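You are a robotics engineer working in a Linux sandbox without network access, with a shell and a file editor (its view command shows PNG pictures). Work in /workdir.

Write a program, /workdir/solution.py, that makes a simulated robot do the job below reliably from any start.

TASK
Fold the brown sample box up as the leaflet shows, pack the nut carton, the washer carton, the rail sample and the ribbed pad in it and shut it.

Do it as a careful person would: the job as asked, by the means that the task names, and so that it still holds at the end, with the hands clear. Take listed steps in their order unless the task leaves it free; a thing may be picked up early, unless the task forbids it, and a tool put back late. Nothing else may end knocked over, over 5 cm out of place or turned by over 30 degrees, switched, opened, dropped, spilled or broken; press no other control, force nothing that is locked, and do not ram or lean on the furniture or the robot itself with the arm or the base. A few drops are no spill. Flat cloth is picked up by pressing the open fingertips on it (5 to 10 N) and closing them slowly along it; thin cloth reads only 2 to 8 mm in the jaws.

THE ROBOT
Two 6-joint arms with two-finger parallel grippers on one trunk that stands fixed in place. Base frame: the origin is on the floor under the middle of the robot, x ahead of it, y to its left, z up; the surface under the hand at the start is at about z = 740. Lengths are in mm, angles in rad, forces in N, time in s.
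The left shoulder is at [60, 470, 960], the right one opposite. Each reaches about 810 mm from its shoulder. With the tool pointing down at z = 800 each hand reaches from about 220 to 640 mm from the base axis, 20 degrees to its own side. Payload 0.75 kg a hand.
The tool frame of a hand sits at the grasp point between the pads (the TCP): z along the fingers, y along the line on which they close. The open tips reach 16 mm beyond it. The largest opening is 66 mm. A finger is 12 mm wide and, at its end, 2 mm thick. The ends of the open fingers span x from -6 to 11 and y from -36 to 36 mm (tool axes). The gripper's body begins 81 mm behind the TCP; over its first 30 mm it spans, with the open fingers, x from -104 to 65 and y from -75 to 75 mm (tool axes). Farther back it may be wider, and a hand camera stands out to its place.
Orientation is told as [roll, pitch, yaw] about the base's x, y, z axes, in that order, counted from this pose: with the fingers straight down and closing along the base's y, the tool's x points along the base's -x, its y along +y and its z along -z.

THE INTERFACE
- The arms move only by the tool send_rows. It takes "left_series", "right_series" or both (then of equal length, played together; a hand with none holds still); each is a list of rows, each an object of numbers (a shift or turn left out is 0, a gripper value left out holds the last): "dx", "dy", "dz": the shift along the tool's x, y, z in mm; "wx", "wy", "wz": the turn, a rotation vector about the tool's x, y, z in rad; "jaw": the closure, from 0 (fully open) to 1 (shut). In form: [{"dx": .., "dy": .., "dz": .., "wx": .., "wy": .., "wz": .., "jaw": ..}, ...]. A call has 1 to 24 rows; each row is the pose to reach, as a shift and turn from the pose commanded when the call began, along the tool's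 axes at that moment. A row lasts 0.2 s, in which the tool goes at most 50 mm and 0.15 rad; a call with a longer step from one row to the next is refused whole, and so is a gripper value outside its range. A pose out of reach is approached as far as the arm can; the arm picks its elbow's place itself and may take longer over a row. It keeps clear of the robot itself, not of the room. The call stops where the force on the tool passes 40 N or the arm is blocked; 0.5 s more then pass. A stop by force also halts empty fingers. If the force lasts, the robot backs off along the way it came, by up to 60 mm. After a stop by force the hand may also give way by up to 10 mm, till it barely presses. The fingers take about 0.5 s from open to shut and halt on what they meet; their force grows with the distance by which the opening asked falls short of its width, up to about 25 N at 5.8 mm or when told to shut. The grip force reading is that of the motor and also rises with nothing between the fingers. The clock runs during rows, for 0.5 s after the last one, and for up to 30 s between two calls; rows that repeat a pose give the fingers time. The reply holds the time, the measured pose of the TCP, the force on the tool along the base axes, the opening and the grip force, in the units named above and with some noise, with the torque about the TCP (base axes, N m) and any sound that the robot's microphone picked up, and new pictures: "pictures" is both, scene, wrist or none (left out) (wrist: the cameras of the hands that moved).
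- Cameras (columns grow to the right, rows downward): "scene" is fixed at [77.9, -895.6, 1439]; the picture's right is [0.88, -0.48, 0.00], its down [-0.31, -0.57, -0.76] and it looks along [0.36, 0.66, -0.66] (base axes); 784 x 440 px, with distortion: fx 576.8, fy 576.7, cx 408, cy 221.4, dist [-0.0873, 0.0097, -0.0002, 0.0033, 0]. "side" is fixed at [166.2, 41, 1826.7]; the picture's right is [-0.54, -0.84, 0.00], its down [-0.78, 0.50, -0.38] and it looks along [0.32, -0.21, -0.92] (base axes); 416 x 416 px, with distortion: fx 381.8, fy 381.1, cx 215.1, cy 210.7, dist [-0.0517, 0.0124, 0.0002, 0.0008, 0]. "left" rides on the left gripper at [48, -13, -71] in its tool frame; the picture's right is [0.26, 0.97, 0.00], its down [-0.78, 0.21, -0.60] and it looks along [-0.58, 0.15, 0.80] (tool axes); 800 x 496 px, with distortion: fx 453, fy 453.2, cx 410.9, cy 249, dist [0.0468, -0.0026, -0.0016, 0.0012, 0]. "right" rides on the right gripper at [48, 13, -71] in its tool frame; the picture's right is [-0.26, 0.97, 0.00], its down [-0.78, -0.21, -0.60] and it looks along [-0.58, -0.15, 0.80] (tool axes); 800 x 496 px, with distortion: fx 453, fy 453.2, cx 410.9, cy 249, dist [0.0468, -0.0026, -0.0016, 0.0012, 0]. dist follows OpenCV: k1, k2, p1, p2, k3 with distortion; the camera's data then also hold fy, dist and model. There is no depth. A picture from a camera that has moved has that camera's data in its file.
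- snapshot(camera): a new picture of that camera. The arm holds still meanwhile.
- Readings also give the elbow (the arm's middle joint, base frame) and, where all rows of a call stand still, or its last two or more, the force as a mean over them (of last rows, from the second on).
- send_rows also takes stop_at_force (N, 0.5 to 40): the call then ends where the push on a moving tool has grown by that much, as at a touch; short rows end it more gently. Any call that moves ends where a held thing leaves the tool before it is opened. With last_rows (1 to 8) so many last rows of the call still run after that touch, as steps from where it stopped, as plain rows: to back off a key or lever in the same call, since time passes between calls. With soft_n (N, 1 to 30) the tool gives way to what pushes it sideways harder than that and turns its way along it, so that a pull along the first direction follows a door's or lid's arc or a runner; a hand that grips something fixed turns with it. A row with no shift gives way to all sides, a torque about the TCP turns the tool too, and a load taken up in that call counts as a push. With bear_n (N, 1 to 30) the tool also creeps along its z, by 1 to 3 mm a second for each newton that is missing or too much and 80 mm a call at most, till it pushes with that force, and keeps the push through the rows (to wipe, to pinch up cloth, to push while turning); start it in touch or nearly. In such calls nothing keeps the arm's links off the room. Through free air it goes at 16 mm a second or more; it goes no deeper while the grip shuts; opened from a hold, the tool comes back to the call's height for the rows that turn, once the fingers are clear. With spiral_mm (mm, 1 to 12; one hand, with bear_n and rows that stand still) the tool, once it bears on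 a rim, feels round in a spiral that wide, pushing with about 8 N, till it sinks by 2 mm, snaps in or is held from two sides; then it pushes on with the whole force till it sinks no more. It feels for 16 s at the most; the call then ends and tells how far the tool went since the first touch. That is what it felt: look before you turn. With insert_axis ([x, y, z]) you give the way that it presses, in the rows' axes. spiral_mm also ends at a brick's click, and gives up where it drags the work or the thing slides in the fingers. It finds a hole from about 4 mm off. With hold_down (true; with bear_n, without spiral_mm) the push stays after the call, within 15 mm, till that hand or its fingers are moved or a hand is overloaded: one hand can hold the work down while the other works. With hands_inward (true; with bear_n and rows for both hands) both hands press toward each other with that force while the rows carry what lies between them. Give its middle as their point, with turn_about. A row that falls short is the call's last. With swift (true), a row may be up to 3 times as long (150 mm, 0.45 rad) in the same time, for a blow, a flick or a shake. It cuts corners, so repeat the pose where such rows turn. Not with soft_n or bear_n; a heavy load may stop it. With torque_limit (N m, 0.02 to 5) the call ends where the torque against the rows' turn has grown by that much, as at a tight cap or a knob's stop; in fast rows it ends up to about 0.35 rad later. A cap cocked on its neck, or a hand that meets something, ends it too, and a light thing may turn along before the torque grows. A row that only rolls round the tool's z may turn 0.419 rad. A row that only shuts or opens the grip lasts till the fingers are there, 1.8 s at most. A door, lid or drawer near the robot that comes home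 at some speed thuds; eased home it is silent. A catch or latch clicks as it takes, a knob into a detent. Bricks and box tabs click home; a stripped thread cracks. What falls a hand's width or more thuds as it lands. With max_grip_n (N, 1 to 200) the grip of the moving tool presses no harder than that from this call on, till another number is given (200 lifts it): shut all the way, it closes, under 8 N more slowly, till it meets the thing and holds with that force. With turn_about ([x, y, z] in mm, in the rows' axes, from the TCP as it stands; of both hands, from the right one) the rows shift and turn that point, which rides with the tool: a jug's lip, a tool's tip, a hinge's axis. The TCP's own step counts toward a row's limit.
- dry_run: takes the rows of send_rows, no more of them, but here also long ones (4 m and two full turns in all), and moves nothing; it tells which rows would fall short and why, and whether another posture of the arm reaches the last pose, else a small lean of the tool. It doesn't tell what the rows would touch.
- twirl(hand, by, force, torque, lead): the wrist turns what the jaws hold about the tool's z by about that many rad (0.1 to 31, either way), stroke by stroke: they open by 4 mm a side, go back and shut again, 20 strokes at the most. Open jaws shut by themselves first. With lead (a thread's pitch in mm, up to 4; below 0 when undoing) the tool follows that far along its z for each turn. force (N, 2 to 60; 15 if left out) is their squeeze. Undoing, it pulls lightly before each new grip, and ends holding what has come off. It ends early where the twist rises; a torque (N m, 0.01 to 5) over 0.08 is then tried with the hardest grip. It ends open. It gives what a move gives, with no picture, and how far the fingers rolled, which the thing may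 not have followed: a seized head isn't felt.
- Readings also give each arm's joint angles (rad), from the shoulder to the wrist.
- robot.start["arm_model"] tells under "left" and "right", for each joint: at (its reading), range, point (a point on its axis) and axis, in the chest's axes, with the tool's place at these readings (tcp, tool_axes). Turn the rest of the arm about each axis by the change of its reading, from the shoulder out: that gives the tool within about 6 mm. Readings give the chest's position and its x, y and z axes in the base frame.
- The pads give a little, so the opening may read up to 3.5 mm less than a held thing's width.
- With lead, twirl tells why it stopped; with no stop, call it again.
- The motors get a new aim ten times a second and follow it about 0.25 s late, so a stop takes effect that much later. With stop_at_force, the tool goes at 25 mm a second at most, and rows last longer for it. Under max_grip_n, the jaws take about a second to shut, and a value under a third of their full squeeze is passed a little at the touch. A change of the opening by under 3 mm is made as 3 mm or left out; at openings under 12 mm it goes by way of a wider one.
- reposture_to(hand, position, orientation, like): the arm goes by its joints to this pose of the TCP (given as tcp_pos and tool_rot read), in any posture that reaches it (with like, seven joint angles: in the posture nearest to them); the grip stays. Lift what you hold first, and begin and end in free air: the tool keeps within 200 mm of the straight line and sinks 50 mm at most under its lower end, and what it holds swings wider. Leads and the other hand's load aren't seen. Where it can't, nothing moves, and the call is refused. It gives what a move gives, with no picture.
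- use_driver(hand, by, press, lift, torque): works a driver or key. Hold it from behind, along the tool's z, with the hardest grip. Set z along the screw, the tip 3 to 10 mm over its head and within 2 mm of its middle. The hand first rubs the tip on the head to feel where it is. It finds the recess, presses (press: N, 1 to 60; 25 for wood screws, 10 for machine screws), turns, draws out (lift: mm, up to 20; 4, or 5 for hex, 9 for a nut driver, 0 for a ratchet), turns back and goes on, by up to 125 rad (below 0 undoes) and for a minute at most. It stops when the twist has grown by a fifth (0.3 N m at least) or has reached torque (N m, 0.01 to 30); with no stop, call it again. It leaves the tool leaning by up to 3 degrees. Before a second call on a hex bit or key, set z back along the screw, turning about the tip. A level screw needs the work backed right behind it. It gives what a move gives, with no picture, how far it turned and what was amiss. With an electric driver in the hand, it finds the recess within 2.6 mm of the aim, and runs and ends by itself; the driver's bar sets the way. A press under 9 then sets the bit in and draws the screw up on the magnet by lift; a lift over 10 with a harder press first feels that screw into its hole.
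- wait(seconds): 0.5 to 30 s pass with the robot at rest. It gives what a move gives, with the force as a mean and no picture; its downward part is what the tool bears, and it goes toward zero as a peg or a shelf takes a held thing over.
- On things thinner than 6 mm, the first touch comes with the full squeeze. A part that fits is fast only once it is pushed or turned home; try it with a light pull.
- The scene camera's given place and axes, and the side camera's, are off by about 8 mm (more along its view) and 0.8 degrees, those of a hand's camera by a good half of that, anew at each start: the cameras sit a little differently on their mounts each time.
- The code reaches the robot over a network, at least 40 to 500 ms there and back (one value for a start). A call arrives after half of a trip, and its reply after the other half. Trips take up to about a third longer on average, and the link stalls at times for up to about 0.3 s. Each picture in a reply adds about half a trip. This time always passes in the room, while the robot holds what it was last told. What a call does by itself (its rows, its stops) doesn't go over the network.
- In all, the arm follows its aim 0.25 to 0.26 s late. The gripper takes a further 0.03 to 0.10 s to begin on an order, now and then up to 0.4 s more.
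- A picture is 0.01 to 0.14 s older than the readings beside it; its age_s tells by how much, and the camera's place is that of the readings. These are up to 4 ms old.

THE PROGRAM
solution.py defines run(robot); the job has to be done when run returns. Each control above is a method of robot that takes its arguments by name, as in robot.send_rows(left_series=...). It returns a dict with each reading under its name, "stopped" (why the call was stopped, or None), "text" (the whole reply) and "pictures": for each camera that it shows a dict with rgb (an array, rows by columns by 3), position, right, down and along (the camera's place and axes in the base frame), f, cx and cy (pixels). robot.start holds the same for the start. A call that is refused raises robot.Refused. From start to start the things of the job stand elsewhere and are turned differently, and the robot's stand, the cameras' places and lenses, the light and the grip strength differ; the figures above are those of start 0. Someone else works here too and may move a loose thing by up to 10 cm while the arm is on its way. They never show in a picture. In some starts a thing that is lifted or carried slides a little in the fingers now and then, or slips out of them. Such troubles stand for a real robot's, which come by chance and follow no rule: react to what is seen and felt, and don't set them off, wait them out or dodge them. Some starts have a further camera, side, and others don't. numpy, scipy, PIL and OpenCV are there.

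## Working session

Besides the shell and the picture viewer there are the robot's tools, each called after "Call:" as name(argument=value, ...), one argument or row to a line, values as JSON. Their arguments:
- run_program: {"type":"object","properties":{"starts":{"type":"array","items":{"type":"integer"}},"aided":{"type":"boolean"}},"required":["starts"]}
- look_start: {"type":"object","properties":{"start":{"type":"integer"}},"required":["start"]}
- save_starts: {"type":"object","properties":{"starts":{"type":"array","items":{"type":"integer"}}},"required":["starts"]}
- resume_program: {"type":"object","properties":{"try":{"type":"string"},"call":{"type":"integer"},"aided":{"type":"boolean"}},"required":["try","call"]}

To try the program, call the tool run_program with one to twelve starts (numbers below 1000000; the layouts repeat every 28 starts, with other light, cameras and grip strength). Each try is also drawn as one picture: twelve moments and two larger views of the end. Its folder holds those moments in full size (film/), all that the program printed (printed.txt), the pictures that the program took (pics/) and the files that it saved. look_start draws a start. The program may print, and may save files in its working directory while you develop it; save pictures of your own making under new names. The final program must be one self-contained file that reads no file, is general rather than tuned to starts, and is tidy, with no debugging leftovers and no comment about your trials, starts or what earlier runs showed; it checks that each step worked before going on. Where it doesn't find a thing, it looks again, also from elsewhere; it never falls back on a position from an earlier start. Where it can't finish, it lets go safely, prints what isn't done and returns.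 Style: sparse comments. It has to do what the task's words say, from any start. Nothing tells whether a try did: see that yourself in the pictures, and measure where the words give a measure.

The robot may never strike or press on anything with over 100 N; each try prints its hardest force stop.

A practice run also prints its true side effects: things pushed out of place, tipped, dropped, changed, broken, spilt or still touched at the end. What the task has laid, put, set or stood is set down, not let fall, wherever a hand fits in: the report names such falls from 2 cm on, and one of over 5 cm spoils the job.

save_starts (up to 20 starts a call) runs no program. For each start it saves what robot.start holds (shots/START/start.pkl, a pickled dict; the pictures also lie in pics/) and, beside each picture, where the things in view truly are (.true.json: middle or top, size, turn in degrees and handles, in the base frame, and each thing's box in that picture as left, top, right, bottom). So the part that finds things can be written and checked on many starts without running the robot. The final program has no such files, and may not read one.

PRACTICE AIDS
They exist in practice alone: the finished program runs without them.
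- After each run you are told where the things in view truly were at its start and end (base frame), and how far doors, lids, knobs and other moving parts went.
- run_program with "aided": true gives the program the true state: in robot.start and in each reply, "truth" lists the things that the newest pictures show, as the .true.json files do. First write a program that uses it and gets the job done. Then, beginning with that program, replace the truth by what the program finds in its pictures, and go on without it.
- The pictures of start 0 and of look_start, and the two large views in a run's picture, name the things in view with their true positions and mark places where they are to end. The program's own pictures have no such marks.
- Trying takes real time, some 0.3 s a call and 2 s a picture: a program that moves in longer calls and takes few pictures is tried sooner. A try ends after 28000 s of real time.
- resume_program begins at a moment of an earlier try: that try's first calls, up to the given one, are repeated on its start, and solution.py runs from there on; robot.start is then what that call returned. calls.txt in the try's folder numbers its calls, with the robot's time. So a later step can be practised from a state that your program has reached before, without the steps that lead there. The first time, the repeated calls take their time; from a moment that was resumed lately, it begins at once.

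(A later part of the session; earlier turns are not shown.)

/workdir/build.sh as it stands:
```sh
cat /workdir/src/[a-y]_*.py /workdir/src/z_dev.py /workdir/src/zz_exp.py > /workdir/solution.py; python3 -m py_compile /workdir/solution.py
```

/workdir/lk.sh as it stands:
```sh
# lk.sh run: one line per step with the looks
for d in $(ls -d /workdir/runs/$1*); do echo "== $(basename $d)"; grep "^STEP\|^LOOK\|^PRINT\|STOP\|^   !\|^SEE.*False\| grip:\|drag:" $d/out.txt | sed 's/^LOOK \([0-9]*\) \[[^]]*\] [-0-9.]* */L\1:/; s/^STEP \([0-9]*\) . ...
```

Call:
run_program(
  starts=[206,210,200,201,203,204],
)

```text
start 206: the program ran to its end; ended at 964 s after 401 calls; force stops 0; side effects: none; picture: runs/066_start206/film.png
truly, at the start (base frame, mm): brown sample box middle [419.0, -127.0, 741.0], turned 2.0 degrees; nut carton middle [635.0, 244.0, 749.0], turned 130.0 degrees; brown sample box inside top [419.0, -125.0, 743.0], turned 2.0 degrees; washer carton middle [436.0, 243.0, 749.0], turned 3.0 degrees; rail sample middle [662.0, -347.0, 750.0], turned 153.0 degrees; ribbed pad middle [541.0, -361.0, 749.0], turned -63.0 degrees; brown sample box left lid wing middle [301.0, 68.0, 741.0], turned to 0.0 degrees (shut 90.0, open 0.0); brown sample box inner wall middle [425.0, -282.0, 741.0], turned to 0.0 degrees (shut 90.0, open 0.0); brown sample box wall top middle [424.0, -255.0, 741.0], turned to -0.0 degrees (shut 90.0, open 0.0); brown sample box left front ear middle [303.0, -234.0, 741.0], turned to -0.0 degrees (shut 90.0, open 0.0); brown sample box front wall middle [423.0, -227.0, 741.0], turned to -0.0 degrees (shut 90.0, open 0.0); brown sample box lid flap middle [408.0, 160.0, 741.0], turned to 0.0 degrees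 (shut 90.0, open 0.0); brown sample box lid middle [412.0, 69.0, 741.0], turned to 0.0 degrees (shut 90.0, open 0.0); brown sample box left back ear middle [295.0, -31.0, 741.0], turned to 0.0 degrees (shut 90.0, open 0.0); brown sample box back wall middle [415.0, -26.0, 741.0], turned to -0.0 degrees (shut 90.0, open 0.0); brown sample box left side middle [299.0, -131.0, 741.0], turned to 0.0 degrees (shut 90.0, open 0.0)
truly, at the end (base frame, mm): brown sample box middle [406.0, -57.0, 741.0], turned -9.0 degrees; nut carton middle [457.0, -48.0, 752.0], turned 84.0 degrees; brown sample box inside top [407.0, -55.0, 743.0], turned -9.0 degrees; washer carton middle [366.0, -25.0, 752.0], turned -99.0 degrees; rail sample middle [410.0, -36.0, 753.0], turned -99.0 degrees; ribbed pad middle [358.0, -85.0, 752.0], turned -9.0 degrees; brown sample box wall top middle [395.0, -129.0, 790.0], turned to 81.7 degrees (shut 90.0, open 0.0); brown sample box front wall middle [395.0, -132.0, 766.0], turned to 89.5 degrees (shut 90.0, open 0.0); brown sample box inner wall middle [396.0, -126.0, 767.0], turned to 98.7 degrees (shut 90.0, open 0.0); brown sample box lid flap middle [396.0, -121.0, 765.0], turned to 83.6 degrees (shut 90.0, open 0.0); brown sample box left front ear middle [329.0, -119.0, 766.0], turned to 89.6 degrees (shut 90.0, open 0.0); brown sample box right front ear middle [462.0, -139.0, 766.0], turned to 89.6 degrees (shut 90.0, open 0.0); brown sample box back wall middle [418.0, 20.0, 766.0], turned to 87.5 degrees (shut 90.0, open 0.0); brown sample box lid middle [408.0, -50.0, 787.0], turned to 94.6 degrees (shut 90.0, open 0.0); brown sample box left back ear middle [349.0, 27.0, 766.0], turned to 89.5 degrees (shut 90.0, open 0.0); brown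 sample box right back ear middle [487.0, 5.0, 766.0], turned to 89.8 degrees (shut 90.0, open 0.0)
truly, parts that move: brown sample box left lid wing turns from 90 (shut) to 0 (open) degrees: 0 at the start, 0 to 158.1 on the way, 93.7 at the end; brown sample box inner wall turns from 90 (shut) to 0 (open) degrees: 0 at the start, 0 to 110.1 on the way, 98.7 at the end; brown sample box wall top turns from 90 (shut) to 0 (open) degrees: -0 at the start, -0.1 to 98.2 on the way, 81.7 at the end; brown sample box left front ear turns from 90 (shut) to 0 (open) degrees: -0 at the start, -27.4 to 151.4 on the way, 89.6 at the end; brown sample box front wall turns from 90 (shut) to 0 (open) degrees: -0 at the start, -0 to 90.9 on the way, 89.5 at the end; brown sample box lid flap turns from 90 (shut) to 0 (open) degrees: 0 at the start, 0 to 113.5 on the way, 83.6 at the end; brown sample box lid turns from 90 (shut) to 0 (open) degrees: 0 at the start, -0.1 to 94.6 on the way, 94.6 at the end; brown sample box left back ear turns from 90 (shut) to 0 (open) degrees: 0 at the start, -27.3 to 148.9 on the way, 89.5 at the end
The box is folded, packed and shut.

start 210: the program ran to its end; ended at 933 s after 435 calls; force stops 0; side effects: none; picture: runs/066_start210/film.png
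truly, at the start (base frame, mm): brown sample box middle [422.0, -78.0, 741.0], turned 24.0 degrees; nut carton middle [563.0, 189.0, 749.0], turned 90.0 degrees; brown sample box inside top [421.0, -77.0, 743.0], turned 24.0 degrees; washer carton middle [479.0, 245.0, 749.0], turned 167.0 degrees; rail sample middle [571.0, -382.0, 750.0], turned -166.0 degrees; ribbed pad middle [446.0, -412.0, 749.0], turned -121.0 degrees; brown sample box left front ear middle [354.0, -221.0, 741.0], turned to -0.0 degrees (shut 90.0, open 0.0); brown sample box lid middle [342.0, 101.0, 741.0], turned to 0.0 degrees (shut 90.0, open 0.0); brown sample box back wall middle [381.0, 14.0, 741.0], turned to -0.0 degrees (shut 90.0, open 0.0); brown sample box inner wall middle [485.0, -220.0, 741.0], turned to 0.0 degrees (shut 90.0, open 0.0); brown sample box wall top middle [474.0, -195.0, 741.0], turned to -0.0 degrees (shut 90.0, open 0.0); brown sample box left lid wing middle [240.0, 59.0, 741.0], turned to 0.0 degrees (shut 90.0, open 0.0); brown sample box front wall middle [463.0, -170.0, 741.0], turned to -0.0 degrees (shut 90.0, open 0.0); brown sample box right lid wing middle [441.0, 149.0, 741.0], turned to 0.0 degrees (shut 90.0, open 0.0); brown sample box lid flap middle [305.0, 184.0, 741.0], turned to 0.0 degrees (shut 90.0, open 0.0); brown sample box left back ear middle [271.0, -36.0, 741.0], turned to 0.0 degrees (shut 90.0, open 0.0)
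truly, at the end (base frame, mm): brown sample box middle [414.0, -48.0, 741.0], turned -9.0 degrees; nut carton middle [466.0, -41.0, 752.0], turned 84.0 degrees; brown sample box inside top [415.0, -46.0, 743.0], turned -9.0 degrees; washer carton middle [376.0, -12.0, 752.0], turned 81.0 degrees; rail sample middle [419.0, -30.0, 753.0], turned -99.0 degrees; ribbed pad middle [367.0, -78.0, 752.0], turned -9.0 degrees; brown sample box wall top middle [403.0, -120.0, 790.0], turned to 81.0 degrees (shut 90.0, open 0.0); brown sample box front wall middle [402.0, -124.0, 766.0], turned to 89.5 degrees (shut 90.0, open 0.0); brown sample box inner wall middle [403.0, -117.0, 767.0], turned to 98.1 degrees (shut 90.0, open 0.0); brown sample box lid flap middle [404.0, -112.0, 765.0], turned to 85.6 degrees (shut 90.0, open 0.0); brown sample box left front ear middle [336.0, -109.0, 766.0], turned to 89.6 degrees (shut 90.0, open 0.0); brown sample box right front ear middle [469.0, -131.0, 766.0], turned to 89.6 degrees (shut 90.0, open 0.0); brown sample box back wall middle [427.0, 29.0, 766.0], turned to 87.9 degrees (shut 90.0, open 0.0); brown sample box lid middle [415.0, -41.0, 787.0], turned to 94.1 degrees (shut 90.0, open 0.0); brown sample box left back ear middle [357.0, 36.0, 766.0], turned to 89.4 degrees (shut 90.0, open 0.0); brown sample box left lid wing middle [325.0, -29.0, 769.0], turned to 92.7 degrees (shut 90.0, open 0.0)
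truly, parts that move: brown sample box left front ear turns from 90 (shut) to 0 (open) degrees: -0 at the start, -27.6 to 150.3 on the way, 89.6 at the end; brown sample box lid turns from 90 (shut) to 0 (open) degrees: 0 at the start, -0.2 to 94.1 on the way, 94.1 at the end; brown sample box back wall turns from 90 (shut) to 0 (open) degrees: -0 at the start, -0.2 to 90.5 on the way, 87.9 at the end; brown sample box inner wall turns from 90 (shut) to 0 (open) degrees: 0 at the start, -0.6 to 109.7 on the way, 98.1 at the end; brown sample box wall top turns from 90 (shut) to 0 (open) degrees: -0 at the start, -0.1 to 99.3 on the way, 81 at the end; brown sample box left lid wing turns from 90 (shut) to 0 (open) degrees: 0 at the start, 0 to 157.2 on the way, 92.7 at the end; brown sample box front wall turns from 90 (shut) to 0 (open) degrees: -0 at the start, -0 to 91.3 on the way, 89.5 at the end; brown sample box right lid wing turns from 90 (shut) to 0 (open) degrees: 0 at the start, 0 to 154.5 on the way, 90.7 at the end
The box is folded, packed and shut.

start 200: the program ran to its end; ended at 991 s after 433 calls; force stops 0; side effects: none; picture: runs/066_start200/film.png
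truly, at the start (base frame, mm): brown sample box middle [463.0, -226.0, 741.0], turned 14.0 degrees; nut carton middle [635.0, 306.0, 749.0], turned -64.0 degrees; brown sample box inside top [463.0, -225.0, 743.0], turned 14.0 degrees; washer carton middle [329.0, 159.0, 749.0], turned 161.0 degrees; rail sample middle [354.0, -466.0, 750.0], turned -6.0 degrees; ribbed pad middle [532.0, -494.0, 749.0], turned 24.0 degrees; brown sample box left front ear middle [372.0, -356.0, 741.0], turned to -0.0 degrees (shut 90.0, open 0.0); brown sample box front wall middle [489.0, -324.0, 741.0], turned to -0.0 degrees (shut 90.0, open 0.0); brown sample box lid flap middle [392.0, 52.0, 741.0], turned to 0.0 degrees (shut 90.0, open 0.0); brown sample box left side middle [347.0, -256.0, 741.0], turned to 0.0 degrees (shut 90.0, open 0.0); brown sample box wall top middle [496.0, -350.0, 741.0], turned to -0.0 degrees (shut 90.0, open 0.0); brown sample box inner wall middle [502.0, -376.0, 741.0], turned to 0.0 degrees (shut 90.0, open 0.0); brown sample box lid middle [414.0, -36.0, 741.0], turned to 0.0 degrees (shut 90.0, open 0.0); brown sample box left lid wing middle [307.0, -61.0, 741.0], turned to 0.0 degrees (shut 90.0, open 0.0); brown sample box left back ear middle [322.0, -159.0, 741.0], turned to 0.0 degrees (shut 90.0, open 0.0); brown sample box right lid wing middle [520.0, -6.0, 741.0], turned to 0.0 degrees (shut 90.0, open 0.0)
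truly, at the end (base frame, mm): brown sample box middle [411.0, -37.0, 741.0], turned -8.0 degrees; nut carton middle [462.0, -27.0, 752.0], turned -96.0 degrees; brown sample box inside top [411.0, -36.0, 743.0], turned -8.0 degrees; washer carton middle [370.0, -3.0, 752.0], turned 82.0 degrees; rail sample middle [414.0, -18.0, 753.0], turned 82.0 degrees; brown sample box wall top middle [401.0, -110.0, 790.0], turned to 80.1 degrees (shut 90.0, open 0.0); brown sample box front wall middle [400.0, -114.0, 766.0], turned to 89.5 degrees (shut 90.0, open 0.0); brown sample box inner wall middle [401.0, -107.0, 767.0], turned to 99.0 degrees (shut 90.0, open 0.0); brown sample box lid flap middle [402.0, -102.0, 765.0], turned to 86.1 degrees (shut 90.0, open 0.0); brown sample box left front ear middle [334.0, -101.0, 766.0], turned to 89.6 degrees (shut 90.0, open 0.0); brown sample box right front ear middle [468.0, -119.0, 766.0], turned to 89.6 degrees (shut 90.0, open 0.0); brown sample box back wall middle [421.0, 39.0, 766.0], turned to 88.2 degrees (shut 90.0, open 0.0); locking pin middle [418.0, 405.0, 755.0], turned -90.0 degrees; post cap middle [520.0, 395.0, 750.0], turned -90.0 degrees; brown sample box lid middle [412.0, -31.0, 787.0], turned to 93.7 degrees (shut 90.0, open 0.0); brown sample box right back ear middle [490.0, 26.0, 766.0], turned to 90.1 degrees (shut 90.0, open 0.0)
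truly, parts that move: brown sample box left front ear turns from 90 (shut) to 0 (open) degrees: -0 at the start, -28.2 to 152.4 on the way, 89.6 at the end; brown sample box front wall turns from 90 (shut) to 0 (open) degrees: -0 at the start, -0 to 91.3 on the way, 89.5 at the end; brown sample box lid flap turns from 90 (shut) to 0 (open) degrees: 0 at the start, 0 to 112.6 on the way, 86.1 at the end; brown sample box left side turns from 90 (shut) to 0 (open) degrees: 0 at the start, 0 to 146.8 on the way, 89.5 at the end; brown sample box wall top turns from 90 (shut) to 0 (open) degrees: -0 at the start, -0.1 to 99.4 on the way, 80.1 at the end; brown sample box inner wall turns from 90 (shut) to 0 (open) degrees: 0 at the start, 0 to 109.6 on the way, 99 at the end; brown sample box lid turns from 90 (shut) to 0 (open) degrees: 0 at the start, -0.2 to 93.7 on the way, 93.7 at the end; brown sample box left lid wing turns from 90 (shut) to 0 (open) degrees: 0 at the start, 0 to 159 on the way, 94.3 at the end
The box is folded, packed and shut.

start 201: the program ran to its end; ended at 592 s after 276 calls; force stops 4, the hardest at 40 N; side effects: none; picture: runs/066_start201/film.png
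truly, at the start (base frame, mm): brown sample box middle [362.0, -121.0, 741.0], turned 9.0 degrees; nut carton middle [423.0, 237.0, 749.0], turned 84.0 degrees; brown sample box inside top [362.0, -119.0, 743.0], turned 9.0 degrees; washer carton middle [543.0, 234.0, 749.0], turned 1.0 degrees; rail sample middle [424.0, -364.0, 750.0], turned -153.0 degrees; ribbed pad middle [515.0, -359.0, 749.0], turned -169.0 degrees; brown sample box lid middle [331.0, 73.0, 741.0], turned to 0.0 degrees (shut 90.0, open 0.0); brown sample box lid flap middle [317.0, 163.0, 741.0], turned to 0.0 degrees (shut 90.0, open 0.0); brown sample box inner wall middle [386.0, -274.0, 741.0], turned to 0.0 degrees (shut 90.0, open 0.0); brown sample box right lid wing middle [439.0, 93.0, 741.0], turned to 0.0 degrees (shut 90.0, open 0.0); brown sample box wall top middle [382.0, -247.0, 741.0], turned to -0.0 degrees (shut 90.0, open 0.0); brown sample box back wall middle [346.0, -21.0, 741.0], turned to -0.0 degrees (shut 90.0, open 0.0); brown sample box left lid wing middle [222.0, 59.0, 741.0], turned to 0.0 degrees (shut 90.0, open 0.0); brown sample box front wall middle [378.0, -220.0, 741.0], turned to -0.0 degrees (shut 90.0, open 0.0); brown sample box right front ear middle [497.0, -203.0, 741.0], turned to -0.0 degrees (shut 90.0, open 0.0); brown sample box right back ear middle [465.0, -3.0, 741.0], turned to 0.0 degrees (shut 90.0, open 0.0)
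truly, at the end (base frame, mm): brown sample box middle [412.0, -45.0, 742.0], turned -4.0 degrees; nut carton middle [439.0, 330.0, 749.0], turned 83.0 degrees; brown sample box inside top [412.0, -44.0, 743.0], turned -4.0 degrees; washer carton middle [586.0, 294.0, 749.0], turned 2.0 degrees; rail sample middle [424.0, -364.0, 750.0], turned -153.0 degrees; ribbed pad middle [515.0, -359.0, 749.0], turned -169.0 degrees; brown sample box inner wall middle [405.0, -144.0, 805.0], turned to 1.5 degrees (shut 90.0, open 0.0); brown sample box wall top middle [405.0, -153.0, 780.0], turned to 62.9 degrees (shut 90.0, open 0.0); brown sample box front wall middle [406.0, -138.0, 759.0], turned to 46.7 degrees (shut 90.0, open 0.0); brown sample box left front ear middle [339.0, -115.0, 766.0], turned to 88.3 degrees (shut 90.0, open 0.0); brown sample box left back ear middle [347.0, 33.0, 766.0], turned to 89.0 degrees (shut 90.0, open 0.0); brown sample box right back ear middle [488.0, 24.0, 768.0], turned to 88.1 degrees (shut 90.0, open 0.0); brown sample box right front ear middle [476.0, -125.0, 768.0], turned to 85.4 degrees (shut 90.0, open 0.0); brown sample box back wall middle [418.0, 55.0, 742.0], turned to 0.0 degrees (shut 90.0, open 0.0); brown sample box left side middle [315.0, -39.0, 766.0], turned to 88.2 degrees (shut 90.0, open 0.0); brown sample box right side middle [510.0, -52.0, 766.0], turned to 84.9 degrees (shut 90.0, open 0.0)
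truly, parts that move: brown sample box lid turns from 90 (shut) to 0 (open) degrees: 0 at the start, -0.1 to 0.1 on the way, -0 at the end; brown sample box lid flap turns from 90 (shut) to 0 (open) degrees: 0 at the start, 0 to 0.3 on the way, 0.2 at the end; brown sample box inner wall turns from 90 (shut) to 0 (open) degrees: 0 at the start, 0 to 14.9 on the way, 1.5 at the end; brown sample box right lid wing turns from 90 (shut) to 0 (open) degrees: 0 at the start, 0 to 0.5 on the way, 0.3 at the end; brown sample box wall top turns from 90 (shut) to 0 (open) degrees: -0 at the start, -0.1 to 106.6 on the way, 62.9 at the end; brown sample box back wall turns from 90 (shut) to 0 (open) degrees: -0 at the start, -0.2 to 0.1 on the way, 0 at the end; brown sample box left lid wing turns from 90 (shut) to 0 (open) degrees: 0 at the start, 0 to 0.4 on the way, 0.3 at the end; brown sample box front wall turns from 90 (shut) to 0 (open) degrees: -0 at the start, -0 to 91 on the way, 46.7 at the end
roll the front wall over: stopped in row 17 (right hand): the force on the tool passed its limit at 40 N (the readings are from after the stop); the commanded pose is now the measured one
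roll the front wall over: stopped in row 17 (right hand): the force on the tool passed its limit at 40 N (the readings are from after the stop); the commanded pose is now the measured one
roll the front wall over: stopped in row 17 (right hand): the force on the tool passed its limit at 40 N (the readings are from after the stop); the commanded pose is now the measured one
roll the front wall over: stopped in row 17 (right hand): the force on the tool passed its limit at 40 N (the readings are from after the stop); the commanded pose is now the measured one
Not done: roll the front wall over, crease the wings and the flap, fold the back wall up, pack the nut carton, pack the washer carton, pack the rail sample, pack the ribbed pad, shut the lid

start 203: the program ran to its end; ended at 1039 s after 475 calls; force stops 1, the hardest at 40 N; side effects: none; picture: runs/066_start203/film.png
truly, at the start (base frame, mm): brown sample box middle [346.0, -161.0, 741.0], turned 0.0 degrees; nut carton middle [545.0, 228.0, 749.0], turned -160.0 degrees; brown sample box inside top [346.0, -159.0, 743.0], turned 0.0 degrees; washer carton middle [404.0, 347.0, 749.0], turned -89.0 degrees; rail sample middle [376.0, -385.0, 750.0], turned -83.0 degrees; ribbed pad middle [545.0, -321.0, 749.0], turned -179.0 degrees; brown sample box lid middle [347.0, 35.0, 741.0], turned to 0.0 degrees (shut 90.0, open 0.0); brown sample box lid flap middle [347.0, 126.0, 741.0], turned to 0.0 degrees (shut 90.0, open 0.0); brown sample box front wall middle [346.0, -262.0, 741.0], turned to -0.0 degrees (shut 90.0, open 0.0); brown sample box left lid wing middle [237.0, 39.0, 741.0], turned to 0.0 degrees (shut 90.0, open 0.0); brown sample box right lid wing middle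 [457.0, 38.0, 741.0], turned to 0.0 degrees (shut 90.0, open 0.0); brown sample box wall top middle [346.0, -289.0, 741.0], turned to -0.0 degrees (shut 90.0, open 0.0); brown sample box right front ear middle [466.0, -264.0, 741.0], turned to -0.0 degrees (shut 90.0, open 0.0); brown sample box back wall middle [346.0, -60.0, 741.0], turned to -0.0 degrees (shut 90.0, open 0.0); brown sample box right side middle [467.0, -161.0, 741.0], turned to 0.0 degrees (shut 90.0, open 0.0); brown sample box inner wall middle [346.0, -316.0, 741.0], turned to 0.0 degrees (shut 90.0, open 0.0)
truly, at the end (base frame, mm): brown sample box middle [414.0, -57.0, 741.0], turned -11.0 degrees; nut carton middle [462.0, -51.0, 752.0], turned 82.0 degrees; washer carton middle [376.0, -23.0, 752.0], turned -101.0 degrees; rail sample middle [419.0, -42.0, 753.0], turned -100.0 degrees; ribbed pad middle [362.0, -89.0, 752.0], turned -101.0 degrees; brown sample box wall top middle [400.0, -129.0, 790.0], turned to 81.6 degrees (shut 90.0, open 0.0); brown sample box front wall middle [400.0, -132.0, 766.0], turned to 89.5 degrees (shut 90.0, open 0.0); brown sample box inner wall middle [401.0, -125.0, 767.0], turned to 97.4 degrees (shut 90.0, open 0.0); brown sample box left front ear middle [334.0, -117.0, 766.0], turned to 89.6 degrees (shut 90.0, open 0.0); brown sample box lid flap middle [402.0, -121.0, 763.0], turned to 85.7 degrees (shut 90.0, open 0.0); brown sample box right front ear middle [466.0, -141.0, 766.0], turned to 89.6 degrees (shut 90.0, open 0.0); brown sample box back wall middle [428.0, 19.0, 766.0], turned to 88.5 degrees (shut 90.0, open 0.0); brown sample box lid middle [415.0, -51.0, 786.0], turned to 94.2 degrees (shut 90.0, open 0.0); brown sample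 box left back ear middle [359.0, 28.0, 766.0], turned to 89.6 degrees (shut 90.0, open 0.0); brown sample box right back ear middle [495.0, 3.0, 766.0], turned to 89.5 degrees (shut 90.0, open 0.0); brown sample box left lid wing middle [326.0, -36.0, 768.0], turned to 97.0 degrees (shut 90.0, open 0.0)
truly, parts that move: brown sample box lid turns from 90 (shut) to 0 (open) degrees: 0 at the start, -0.3 to 94.2 on the way, 94.2 at the end; brown sample box lid flap turns from 90 (shut) to 0 (open) degrees: 0 at the start, 0 to 117.3 on the way, 85.7 at the end; brown sample box front wall turns from 90 (shut) to 0 (open) degrees: -0 at the start, -0 to 91 on the way, 89.5 at the end; brown sample box left lid wing turns from 90 (shut) to 0 (open) degrees: 0 at the start, 0 to 163.4 on the way, 97 at the end; brown sample box right lid wing turns from 90 (shut) to 0 (open) degrees: 0 at the start, 0 to 150.4 on the way, 88.5 at the end; brown sample box wall top turns from 90 (shut) to 0 (open) degrees: -0 at the start, -0.1 to 99.4 on the way, 81.6 at the end; brown sample box right front ear turns from 90 (shut) to 0 (open) degrees: -0 at the start, -21.5 to 138.3 on the way, 89.6 at the end; brown sample box back wall turns from 90 (shut) to 0 (open) degrees: -0 at the start, -0.3 to 90.5 on the way, 88.5 at the end
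slide the flat box within reach: stopped in row 5 (right hand): the force on the tool passed its limit at 40 N (the readings are from after the stop); the commanded pose is now the measured one
The box is folded, packed and shut.

start 204: the program ran to its end; ended at 837 s after 365 calls; force stops 0; side effects: none; picture: runs/066_start204/film.png
truly, at the start (base frame, mm): brown sample box middle [396.0, 34.0, 741.0], turned 13.0 degrees; nut carton middle [561.0, 354.0, 749.0], turned -140.0 degrees; brown sample box inside top [396.0, 36.0, 743.0], turned 13.0 degrees; washer carton middle [450.0, 396.0, 749.0], turned -82.0 degrees; rail sample middle [393.0, -331.0, 750.0], turned -5.0 degrees; ribbed pad middle [591.0, -336.0, 749.0], turned -175.0 degrees; brown sample box back wall middle [374.0, 132.0, 741.0], turned to -0.0 degrees (shut 90.0, open 0.0); brown sample box left front ear middle [302.0, -93.0, 741.0], turned to -0.0 degrees (shut 90.0, open 0.0); brown sample box left back ear middle [256.0, 105.0, 741.0], turned to 0.0 degrees (shut 90.0, open 0.0); brown sample box lid middle [352.0, 225.0, 741.0], turned to 0.0 degrees (shut 90.0, open 0.0); brown sample box left lid wing middle [244.0, 203.0, 741.0], turned to 0.0 degrees (shut 90.0, open 0.0); brown sample box inner wall middle [431.0, -117.0, 741.0], turned to 0.0 degrees (shut 90.0, open 0.0); brown sample box wall top middle [425.0, -91.0, 741.0], turned to -0.0 degrees (shut 90.0, open 0.0); brown sample box front wall middle [419.0, -64.0, 741.0], turned to -0.0 degrees (shut 90.0, open 0.0); brown sample box left side middle [279.0, 7.0, 741.0], turned to 0.0 degrees (shut 90.0, open 0.0); brown sample box lid flap middle [332.0, 314.0, 741.0], turned to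 0.0 degrees (shut 90.0, open 0.0)
truly, at the end (base frame, mm): brown sample box middle [405.0, -53.0, 741.0], turned -9.0 degrees; nut carton middle [453.0, -45.0, 752.0], turned 83.0 degrees; brown sample box inside top [406.0, -52.0, 743.0], turned -9.0 degrees; washer carton middle [369.0, -11.0, 752.0], turned -100.0 degrees; rail sample middle [409.0, -36.0, 753.0], turned 81.0 degrees; ribbed pad middle [355.0, -82.0, 752.0], turned -99.0 degrees; brown sample box wall top middle [393.0, -126.0, 790.0], turned to 80.9 degrees (shut 90.0, open 0.0); brown sample box front wall middle [393.0, -129.0, 766.0], turned to 89.5 degrees (shut 90.0, open 0.0); brown sample box inner wall middle [394.0, -122.0, 767.0], turned to 98.2 degrees (shut 90.0, open 0.0); brown sample box lid flap middle [395.0, -118.0, 765.0], turned to 86.9 degrees (shut 90.0, open 0.0); brown sample box left front ear middle [327.0, -115.0, 766.0], turned to 89.6 degrees (shut 90.0, open 0.0); brown sample box right front ear middle [460.0, -137.0, 766.0], turned to 89.6 degrees (shut 90.0, open 0.0); brown sample box back wall middle [418.0, 23.0, 766.0], turned to 88.9 degrees (shut 90.0, open 0.0); brown sample box lid middle [406.0, -47.0, 787.0], turned to 93.1 degrees (shut 90.0, open 0.0); brown sample box left back ear middle [349.0, 31.0, 766.0], turned to 89.5 degrees (shut 90.0, open 0.0); brown sample box right back ear middle [486.0, 8.0, 766.0], turned to 89.9 degrees (shut 90.0, open 0.0)
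truly, parts that move: brown sample box back wall turns from 90 (shut) to 0 (open) degrees: -0 at the start, -0.2 to 90.5 on the way, 88.9 at the end; brown sample box left front ear turns from 90 (shut) to 0 (open) degrees: -0 at the start, -20.7 to 153.4 on the way, 89.6 at the end; brown sample box left back ear turns from 90 (shut) to 0 (open) degrees: 0 at the start, -20.7 to 150.2 on the way, 89.5 at the end; brown sample box lid turns from 90 (shut) to 0 (open) degrees: 0 at the start, -0.1 to 93.1 on the way, 93.1 at the end; brown sample box left lid wing turns from 90 (shut) to 0 (open) degrees: 0 at the start, 0 to 157.1 on the way, 93.1 at the end; brown sample box inner wall turns from 90 (shut) to 0 (open) degrees: 0 at the start, 0 to 109.6 on the way, 98.2 at the end; brown sample box wall top turns from 90 (shut) to 0 (open) degrees: -0 at the start, -0.1 to 98.1 on the way, 80.9 at the end; brown sample box front wall turns from 90 (shut) to 0 (open) degrees: -0 at the start, -0.1 to 91 on the way, 89.5 at the end
The box is folded, packed and shut.
```

View /workdir/runs/066_start201/film.png

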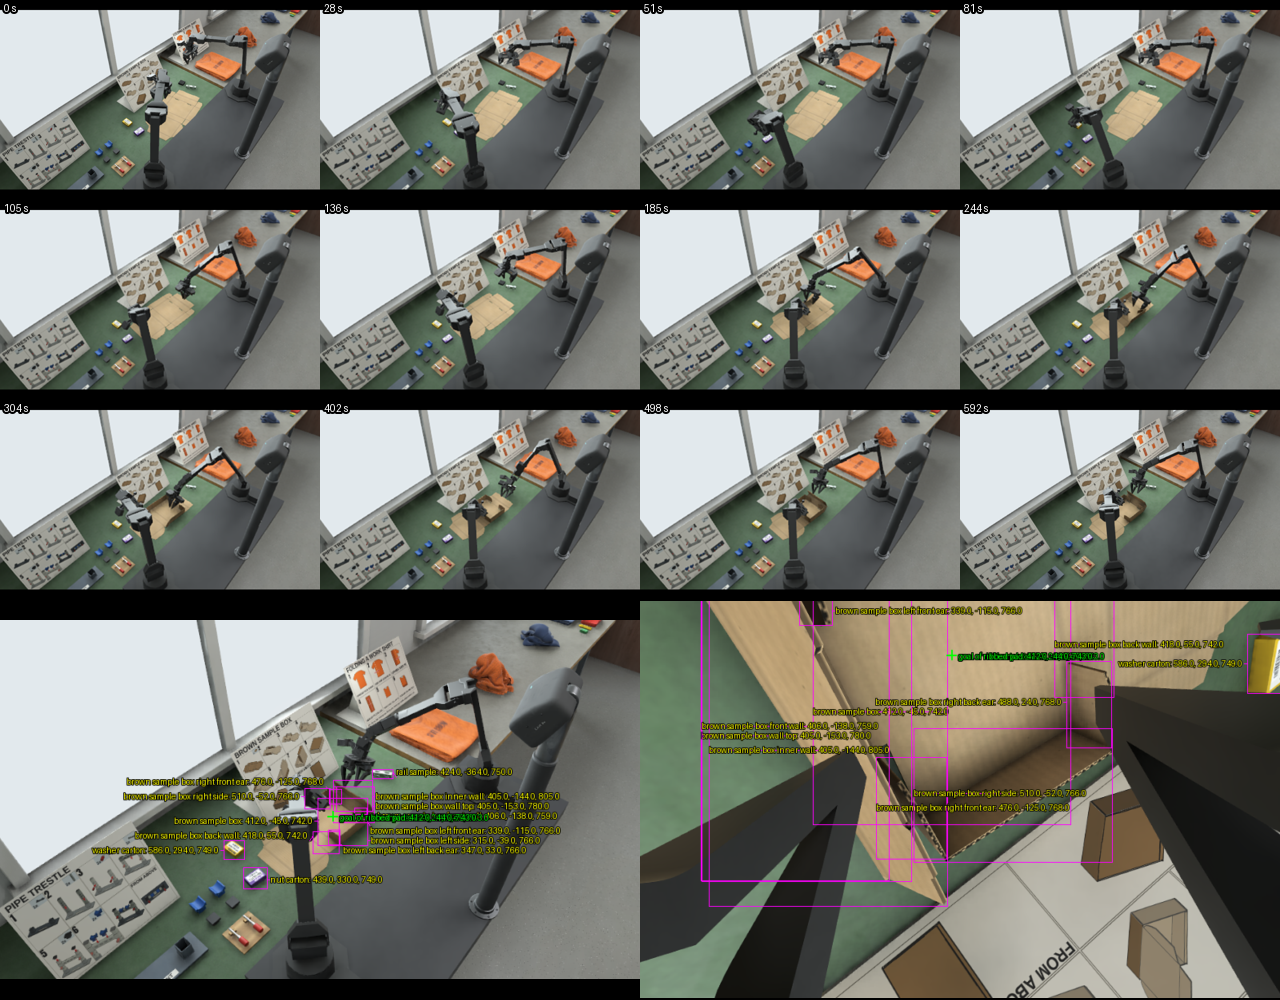

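```bash
cd /workdir && ls runs/066_start201 runs/066_start201/film; ls runs/066_start201/pics | tail -30 | tr '\n' ' '; sed -n 150,215p runs/066_start201/calls.txt | cut -c1-170
```

```text
runs/066_start201:
calls.txt
film
film.png
pics
printed.txt
solution.py

runs/066_start201/film:
00_0s.png
01_28s.png
02_51s.png
03_81s.png
04_105s.png
05_136s.png
06_185s.png
07_244s.png
08_304s.png
09_402s.png
10_498s.png
11_592s.png
127_right.json 127_right.png 136_right.json 136_right.png 146_right.json 146_right.png 154_right.json 154_right.png 165_right.json 165_right.png 176_right.json 176_right.png 185_left.json 185_left.png 195_left.json 195_left.png 206_left.json 206_left.png 214_right.json 214_right.png 223_right.json 223_right.png 235_right.json 235_right.png 259_right.json 259_right.png 282_right.json 282_right.png 306_right.json 306_right.png 150 305.6 s send_rows
151 307.0 s send_rows
152 307.0 s snapshot
153 309.7 s send_rows
154 314.9 s send_rows
155 323.4 s wait
156 326.4 s send_rows
157 328.2 s send_rows
158 330.0 s send_rows
159 332.5 s send_rows
160 334.9 s send_rows
161 334.9 s snapshot
162 337.8 s send_rows
163 342.9 s send_rows
164 351.5 s wait
165 354.7 s send_rows
166 356.5 s send_rows
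167 358.3 s send_rows
168 361.0 s send_rows
169 363.2 s send_rows
170 363.3 s snapshot
171 364.6 s send_rows
172 367.6 s send_rows
173 369.3 s send_rows
174 372.3 s send_rows
175 374.1 s send_rows
176 375.8 s send_rows
177 377.2 s send_rows
178 377.2 s snapshot
179 381.6 s send_rows
180 383.2 s send_rows
181 384.6 s send_rows
182 389.9 s send_rows
183 391.3 s send_rows
184 392.5 s send_rows
185 396.1 s send_rows
186 396.1 s snapshot
187 400.5 s send_rows
188 402.3 s send_rows
189 403.6 s send_rows
190 408.4 s send_rows
191 410.7 s send_rows
192 414.7 s send_rows
193 420.2 s wait
194 424.8 s send_rows
195 428.4 s send_rows
196 428.4 s snapshot
197 433.6 s send_rows
198 435.4 s send_rows
199 436.7 s send_rows
200 441.5 s send_rows
201 443.7 s send_rows
202 447.7 s send_rows
203 448.7 s wait
204 450.5 s send_rows
205 451.3 s send_rows
206 453.0 s send_rows
207 454.0 s send_rows
208 455.8 s send_rows
209 457.6 s send_rows
210 459.2 s send_rows
211 460.1 s send_rows
212 461.1 s send_rows
213 464.5 s send_rows
214 467.4 s send_rows
215 469.2 s send_rows
```

```bash
cd /workdir && sh build.sh
```

```text
(no output)
```

Call:
run_program(
  starts=[201,203],
  aided=true,
)

```text
start 201: the program ran to its end; ended at 848 s after 392 calls; force stops 0; side effects: none; picture: runs/067_start201/film.png
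truly, at the start (base frame, mm): brown sample box middle [362.0, -121.0, 741.0], turned 9.0 degrees; nut carton middle [423.0, 237.0, 749.0], turned 84.0 degrees; brown sample box inside top [362.0, -119.0, 743.0], turned 9.0 degrees; washer carton middle [543.0, 234.0, 749.0], turned 1.0 degrees; rail sample middle [424.0, -364.0, 750.0], turned -153.0 degrees; ribbed pad middle [515.0, -359.0, 749.0], turned -169.0 degrees; brown sample box lid middle [331.0, 73.0, 741.0], turned to 0.0 degrees (shut 90.0, open 0.0); brown sample box lid flap middle [317.0, 163.0, 741.0], turned to 0.0 degrees (shut 90.0, open 0.0); brown sample box inner wall middle [386.0, -274.0, 741.0], turned to 0.0 degrees (shut 90.0, open 0.0); brown sample box right lid wing middle [439.0, 93.0, 741.0], turned to 0.0 degrees (shut 90.0, open 0.0); brown sample box wall top middle [382.0, -247.0, 741.0], turned to -0.0 degrees (shut 90.0, open 0.0); brown sample box back wall middle [346.0, -21.0, 741.0], turned to -0.0 degrees (shut 90.0, open 0.0); brown sample box left lid wing middle [222.0, 59.0, 741.0], turned to 0.0 degrees (shut 90.0, open 0.0); brown sample box front wall middle [378.0, -220.0, 741.0], turned to -0.0 degrees (shut 90.0, open 0.0); brown sample box right front ear middle [497.0, -203.0, 741.0], turned to -0.0 degrees (shut 90.0, open 0.0); brown sample box right back ear middle [465.0, -3.0, 741.0], turned to 0.0 degrees (shut 90.0, open 0.0)
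truly, at the end (base frame, mm): brown sample box middle [405.0, -53.0, 741.0], turned -7.0 degrees; nut carton middle [457.0, -43.0, 752.0], turned 85.0 degrees; brown sample box inside top [405.0, -51.0, 743.0], turned -7.0 degrees; washer carton middle [367.0, -18.0, 752.0], turned -98.0 degrees; rail sample middle [414.0, -33.0, 753.0], turned -97.0 degrees; ribbed pad middle [360.0, -81.0, 752.0], turned -98.0 degrees; brown sample box wall top middle [395.0, -125.0, 790.0], turned to 81.3 degrees (shut 90.0, open 0.0); brown sample box front wall middle [395.0, -129.0, 766.0], turned to 89.5 degrees (shut 90.0, open 0.0); brown sample box inner wall middle [396.0, -122.0, 767.0], turned to 98.0 degrees (shut 90.0, open 0.0); brown sample box lid flap middle [396.0, -117.0, 765.0], turned to 85.0 degrees (shut 90.0, open 0.0); brown sample box left front ear middle [329.0, -117.0, 765.0], turned to 89.6 degrees (shut 90.0, open 0.0); brown sample box right front ear middle [462.0, -134.0, 766.0], turned to 89.6 degrees (shut 90.0, open 0.0); brown sample box back wall middle [415.0, 24.0, 766.0], turned to 87.6 degrees (shut 90.0, open 0.0); brown sample box lid middle [406.0, -46.0, 787.0], turned to 94.4 degrees (shut 90.0, open 0.0); brown sample box left back ear middle [346.0, 29.0, 765.0], turned to 89.5 degrees (shut 90.0, open 0.0); brown sample box left lid wing middle [315.0, -36.0, 769.0], turned to 93.3 degrees (shut 90.0, open 0.0)
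truly, parts that move: brown sample box lid turns from 90 (shut) to 0 (open) degrees: 0 at the start, -0.1 to 94.4 on the way, 94.4 at the end; brown sample box lid flap turns from 90 (shut) to 0 (open) degrees: 0 at the start, 0 to 115 on the way, 85 at the end; brown sample box inner wall turns from 90 (shut) to 0 (open) degrees: 0 at the start, 0 to 107.2 on the way, 98 at the end; brown sample box right lid wing turns from 90 (shut) to 0 (open) degrees: 0 at the start, 0 to 161.5 on the way, 95.4 at the end; brown sample box wall top turns from 90 (shut) to 0 (open) degrees: -0 at the start, -0.1 to 97.7 on the way, 81.3 at the end; brown sample box back wall turns from 90 (shut) to 0 (open) degrees: -0 at the start, -0.2 to 90.5 on the way, 87.6 at the end; brown sample box left lid wing turns from 90 (shut) to 0 (open) degrees: 0 at the start, 0 to 157.5 on the way, 93.3 at the end; brown sample box front wall turns from 90 (shut) to 0 (open) degrees: -0 at the start, -0 to 91 on the way, 89.5 at the end
done 847.9

start 203: the program ran to its end; ended at 929 s after 410 calls; force stops 0; side effects: none; picture: runs/067_start203/film.png
truly, at the start (base frame, mm): brown sample box middle [346.0, -161.0, 741.0], turned 0.0 degrees; nut carton middle [545.0, 228.0, 749.0], turned -160.0 degrees; brown sample box inside top [346.0, -159.0, 743.0], turned 0.0 degrees; washer carton middle [404.0, 347.0, 749.0], turned -89.0 degrees; rail sample middle [376.0, -385.0, 750.0], turned -83.0 degrees; ribbed pad middle [545.0, -321.0, 749.0], turned -179.0 degrees; brown sample box lid middle [347.0, 35.0, 741.0], turned to 0.0 degrees (shut 90.0, open 0.0); brown sample box lid flap middle [347.0, 126.0, 741.0], turned to 0.0 degrees (shut 90.0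, open 0.0); brown sample box front wall middle [346.0, -262.0, 741.0], turned to -0.0 degrees (shut 90.0, open 0.0); brown sample box left lid wing middle [237.0, 39.0, 741.0], turned to 0.0 degrees (shut 90.0, open 0.0); brown sample box right lid wing middle [457.0, 38.0, 741.0], turned to 0.0 degrees (shut 90.0, open 0.0); brown sample box wall top middle [346.0, -289.0, 741.0], turned to -0.0 degrees (shut 90.0, open 0.0); brown sample box right front ear middle [466.0, -264.0, 741.0], turned to -0.0 degrees (shut 90.0, open 0.0); brown sample box back wall middle [346.0, -60.0, 741.0], turned to -0.0 degrees (shut 90.0, open 0.0); brown sample box right side middle [467.0, -161.0, 741.0], turned to 0.0 degrees (shut 90.0, open 0.0); brown sample box inner wall middle [346.0, -316.0, 741.0], turned to 0.0 degrees (shut 90.0, open 0.0)
truly, at the end (base frame, mm): brown sample box middle [400.0, -66.0, 741.0], turned -9.0 degrees; nut carton middle [447.0, -54.0, 752.0], turned 84.0 degrees; brown sample box inside top [400.0, -64.0, 743.0], turned -9.0 degrees; washer carton middle [362.0, -29.0, 752.0], turned -98.0 degrees; rail sample middle [404.0, -47.0, 753.0], turned -98.0 degrees; ribbed pad middle [351.0, -94.0, 752.0], turned -99.0 degrees; brown sample box wall top middle [389.0, -138.0, 790.0], turned to 79.6 degrees (shut 90.0, open 0.0); brown sample box front wall middle [388.0, -141.0, 766.0], turned to 89.5 degrees (shut 90.0, open 0.0); brown sample box inner wall middle [389.0, -135.0, 767.0], turned to 99.4 degrees (shut 90.0, open 0.0); brown sample box lid flap middle [390.0, -130.0, 765.0], turned to 85.4 degrees (shut 90.0, open 0.0); brown sample box left front ear middle [322.0, -128.0, 766.0], turned to 89.6 degrees (shut 90.0, open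 0.0); brown sample box right front ear middle [455.0, -148.0, 766.0], turned to 89.6 degrees (shut 90.0, open 0.0); brown sample box back wall middle [412.0, 11.0, 766.0], turned to 87.7 degrees (shut 90.0, open 0.0); brown sample box lid middle [401.0, -59.0, 787.0], turned to 94.3 degrees (shut 90.0, open 0.0); brown sample box left back ear middle [342.0, 18.0, 766.0], turned to 89.4 degrees (shut 90.0, open 0.0); brown sample box right back ear middle [480.0, -4.0, 766.0], turned to 89.8 degrees (shut 90.0, open 0.0)
truly, parts that move: brown sample box lid turns from 90 (shut) to 0 (open) degrees: 0 at the start, -0.1 to 94.3 on the way, 94.3 at the end; brown sample box lid flap turns from 90 (shut) to 0 (open) degrees: 0 at the start, 0 to 110.6 on the way, 85.4 at the end; brown sample box front wall turns from 90 (shut) to 0 (open) degrees: -0 at the start, -0 to 90.8 on the way, 89.5 at the end; brown sample box left lid wing turns from 90 (shut) to 0 (open) degrees: 0 at the start, 0 to 159 on the way, 94 at the end; brown sample box right lid wing turns from 90 (shut) to 0 (open) degrees: 0 at the start, 0 to 159.4 on the way, 93.9 at the end; brown sample box wall top turns from 90 (shut) to 0 (open) degrees: -0 at the start, -0.1 to 99.1 on the way, 79.6 at the end; brown sample box right front ear turns from 90 (shut) to 0 (open) degrees: -0 at the start, -20.1 to 142.2 on the way, 89.6 at the end; brown sample box back wall turns from 90 (shut) to 0 (open) degrees: -0 at the start, -0.2 to 90.5 on the way, 87.7 at the end
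done 928.3
```

```bash
cd /workdir && cat mont.py; cat t23.py; cat resume.py; sh lk.sh 067_start201 600 | sed -n 1,8p; sed -n 215,280p runs/066_start201/calls.txt | awk '{printf "%s:%s:%s ", $1,$2,substr($4,1,2)}'
```

```text
import cv2,numpy as np,sys
def mont(ims,cols,scale=1.0,labels=None):
    ims=[cv2.resize(i,None,fx=scale,fy=scale,interpolation=cv2.INTER_AREA) for i in ims]
    h=max(i.shape[0] for i in ims); w=max(i.shape[1] for i in ims)
    rows=(len(ims)+cols-1)//cols
    o=np.zeros((rows*h,cols*w,3),np.uint8)
    for k,i in enumerate(ims):
        i=i.copy()
        if labels: cv2.putText(i,str(labels[k]),(3,16),0,0.55,(0,255,255),2)
        o[k//cols*h:k//cols*h+i.shape[0],k%cols*w:k%cols*w+i.shape[1]]=i
    return o
# replay looks with unsure front wall
from core import *
import re
for pre in sys.argv[2:]:
  for d in sorted(glob.glob('/workdir/runs/'+pre+'*')):
    r=Run(d.split('/')[-1]); o=[]
    for l in open(d+'/out.txt'):
        m=re.match(r'LOOK (\d+)',l)
        if not m or not re.search(sys.argv[1]+r'=\S+\?',l): continue
        M=[x for x in r.meta if x['n']==int(m[1])][0]; v=r.view(M)
        uns=[n for n in PANELS if isinstance(n,str) and re.search(n+r'=\S+\?',l)]
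        st=locate_box(v,Frame(*M['box']),M['angles'],uns)
        T={k[17:]:x.get('now') for k,x in M['things'].items()}
        o.append(' '.join(f"{st[1][n]:.0f}/{T.get(n) or 0:.0f}" for n in uns) if st else 'None')
    print(d[-8:],' | '.join(o))
# resume.py run call [file with experiment]: builds solution.py that starts from the saved state
import sys,pickle,glob,base64,zlib,os
d=sorted(glob.glob('/workdir/runs/'+sys.argv[1]+'*'))[-1]; n=int(sys.argv[2]); S=pickle.load(open(d+'/log.pkl','rb'))['states'][n]; S['n']=n
os.system('sh /workdir/build.sh')
body=open(sys.argv[3]).read() if os.path.exists(sys.argv[3]) else 'def experiment(job, spy):\n    watch(job, spy); '+sys.argv[3]+'\n'
open('/workdir/solution.py','a').write('STATE = %r\n'%base64.b64encode(zlib.compress(pickle.dumps(S))).decode()+body); print(d,n)
== 067_start201

S0 
S1 G g g d d d d 
S2 L96: L104:side1=31/29? L111:side1=85/84? fe1=0/-1? be1=0/-1? L119:side-1=39/35? L126:side-1=88/88? fe-1=-14/-14? be-1=-13/-14? 
S3 L135:fe-1=92/88? L144:fe1=88/86? L152: L161:be-1=90/90? L170:be1=88/88? 
S4 L178:fw=0/0? top=0/-0? L186:fw=0/0? top=13/10? L196:fw=56/49? top=63/56? in=0/12 heard: click, click L210:fw=90/90? 
S5 L218: L226:wing1=33/30? L233:wing1=96/96? L241:wing-1=40/38? L248:wing-1=95/94? L256:flap=40/41? L262:flap=56/57? 
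215:469.2:se 216:470.8:se 217:472.2:se 218:472.2:sn 219:477.5:se 220:479.3:se 221:480.7:se 222:485.4:se 223:487.6:se 224:491.5:se 225:492.6:wa 226:494.4:se 227:495.1:se 228:496.9:se 229:497.9:se 230:499.7:se 231:501.4:se 232:503.0:se 233:504.0:se 234:505.0:se 235:508.4:se 236:511.3:se 237:513.1:se 238:514.9:se 239:516.2:se 240:516.3:sn 241:521.6:se 242:523.4:se 243:524.7:se 244:529.5:se 245:531.7:se 246:535.8:se 247:536.9:wa 248:538.6:se 249:539.4:se 250:541.2:se 251:542.4:se 252:544.1:se 253:545.9:se 254:547.5:se 255:548.4:se 256:549.4:se 257:552.8:se 258:555.8:se 259:557.5:se 260:559.3:se 261:560.6:se 262:560.7:sn 263:566.0:se 264:567.8:se 265:569.2:se 266:573.9:se 267:576.1:se 268:580.1:se 269:581.1:wa 270:582.9:se 271:583.7:se 272:585.5:se 273:586.4:se 274:588.2:se 275:590.0:se 276:591.6:se 
```

```bash
cd /workdir && python3 - <<'EOF'
import cv2, numpy as np
ims=[cv2.imread(f'runs/066_start201/pics/{n}_right.png') for n in (214,223,235,259,282,306)]
ims=[cv2.resize(i,(600,372)) for i in ims]
cv2.imwrite('v/m.png', np.vstack([np.hstack(ims[0:2]),np.hstack(ims[2:4]),np.hstack(ims[4:6])]))
EOF
```

```text
(no output)
```

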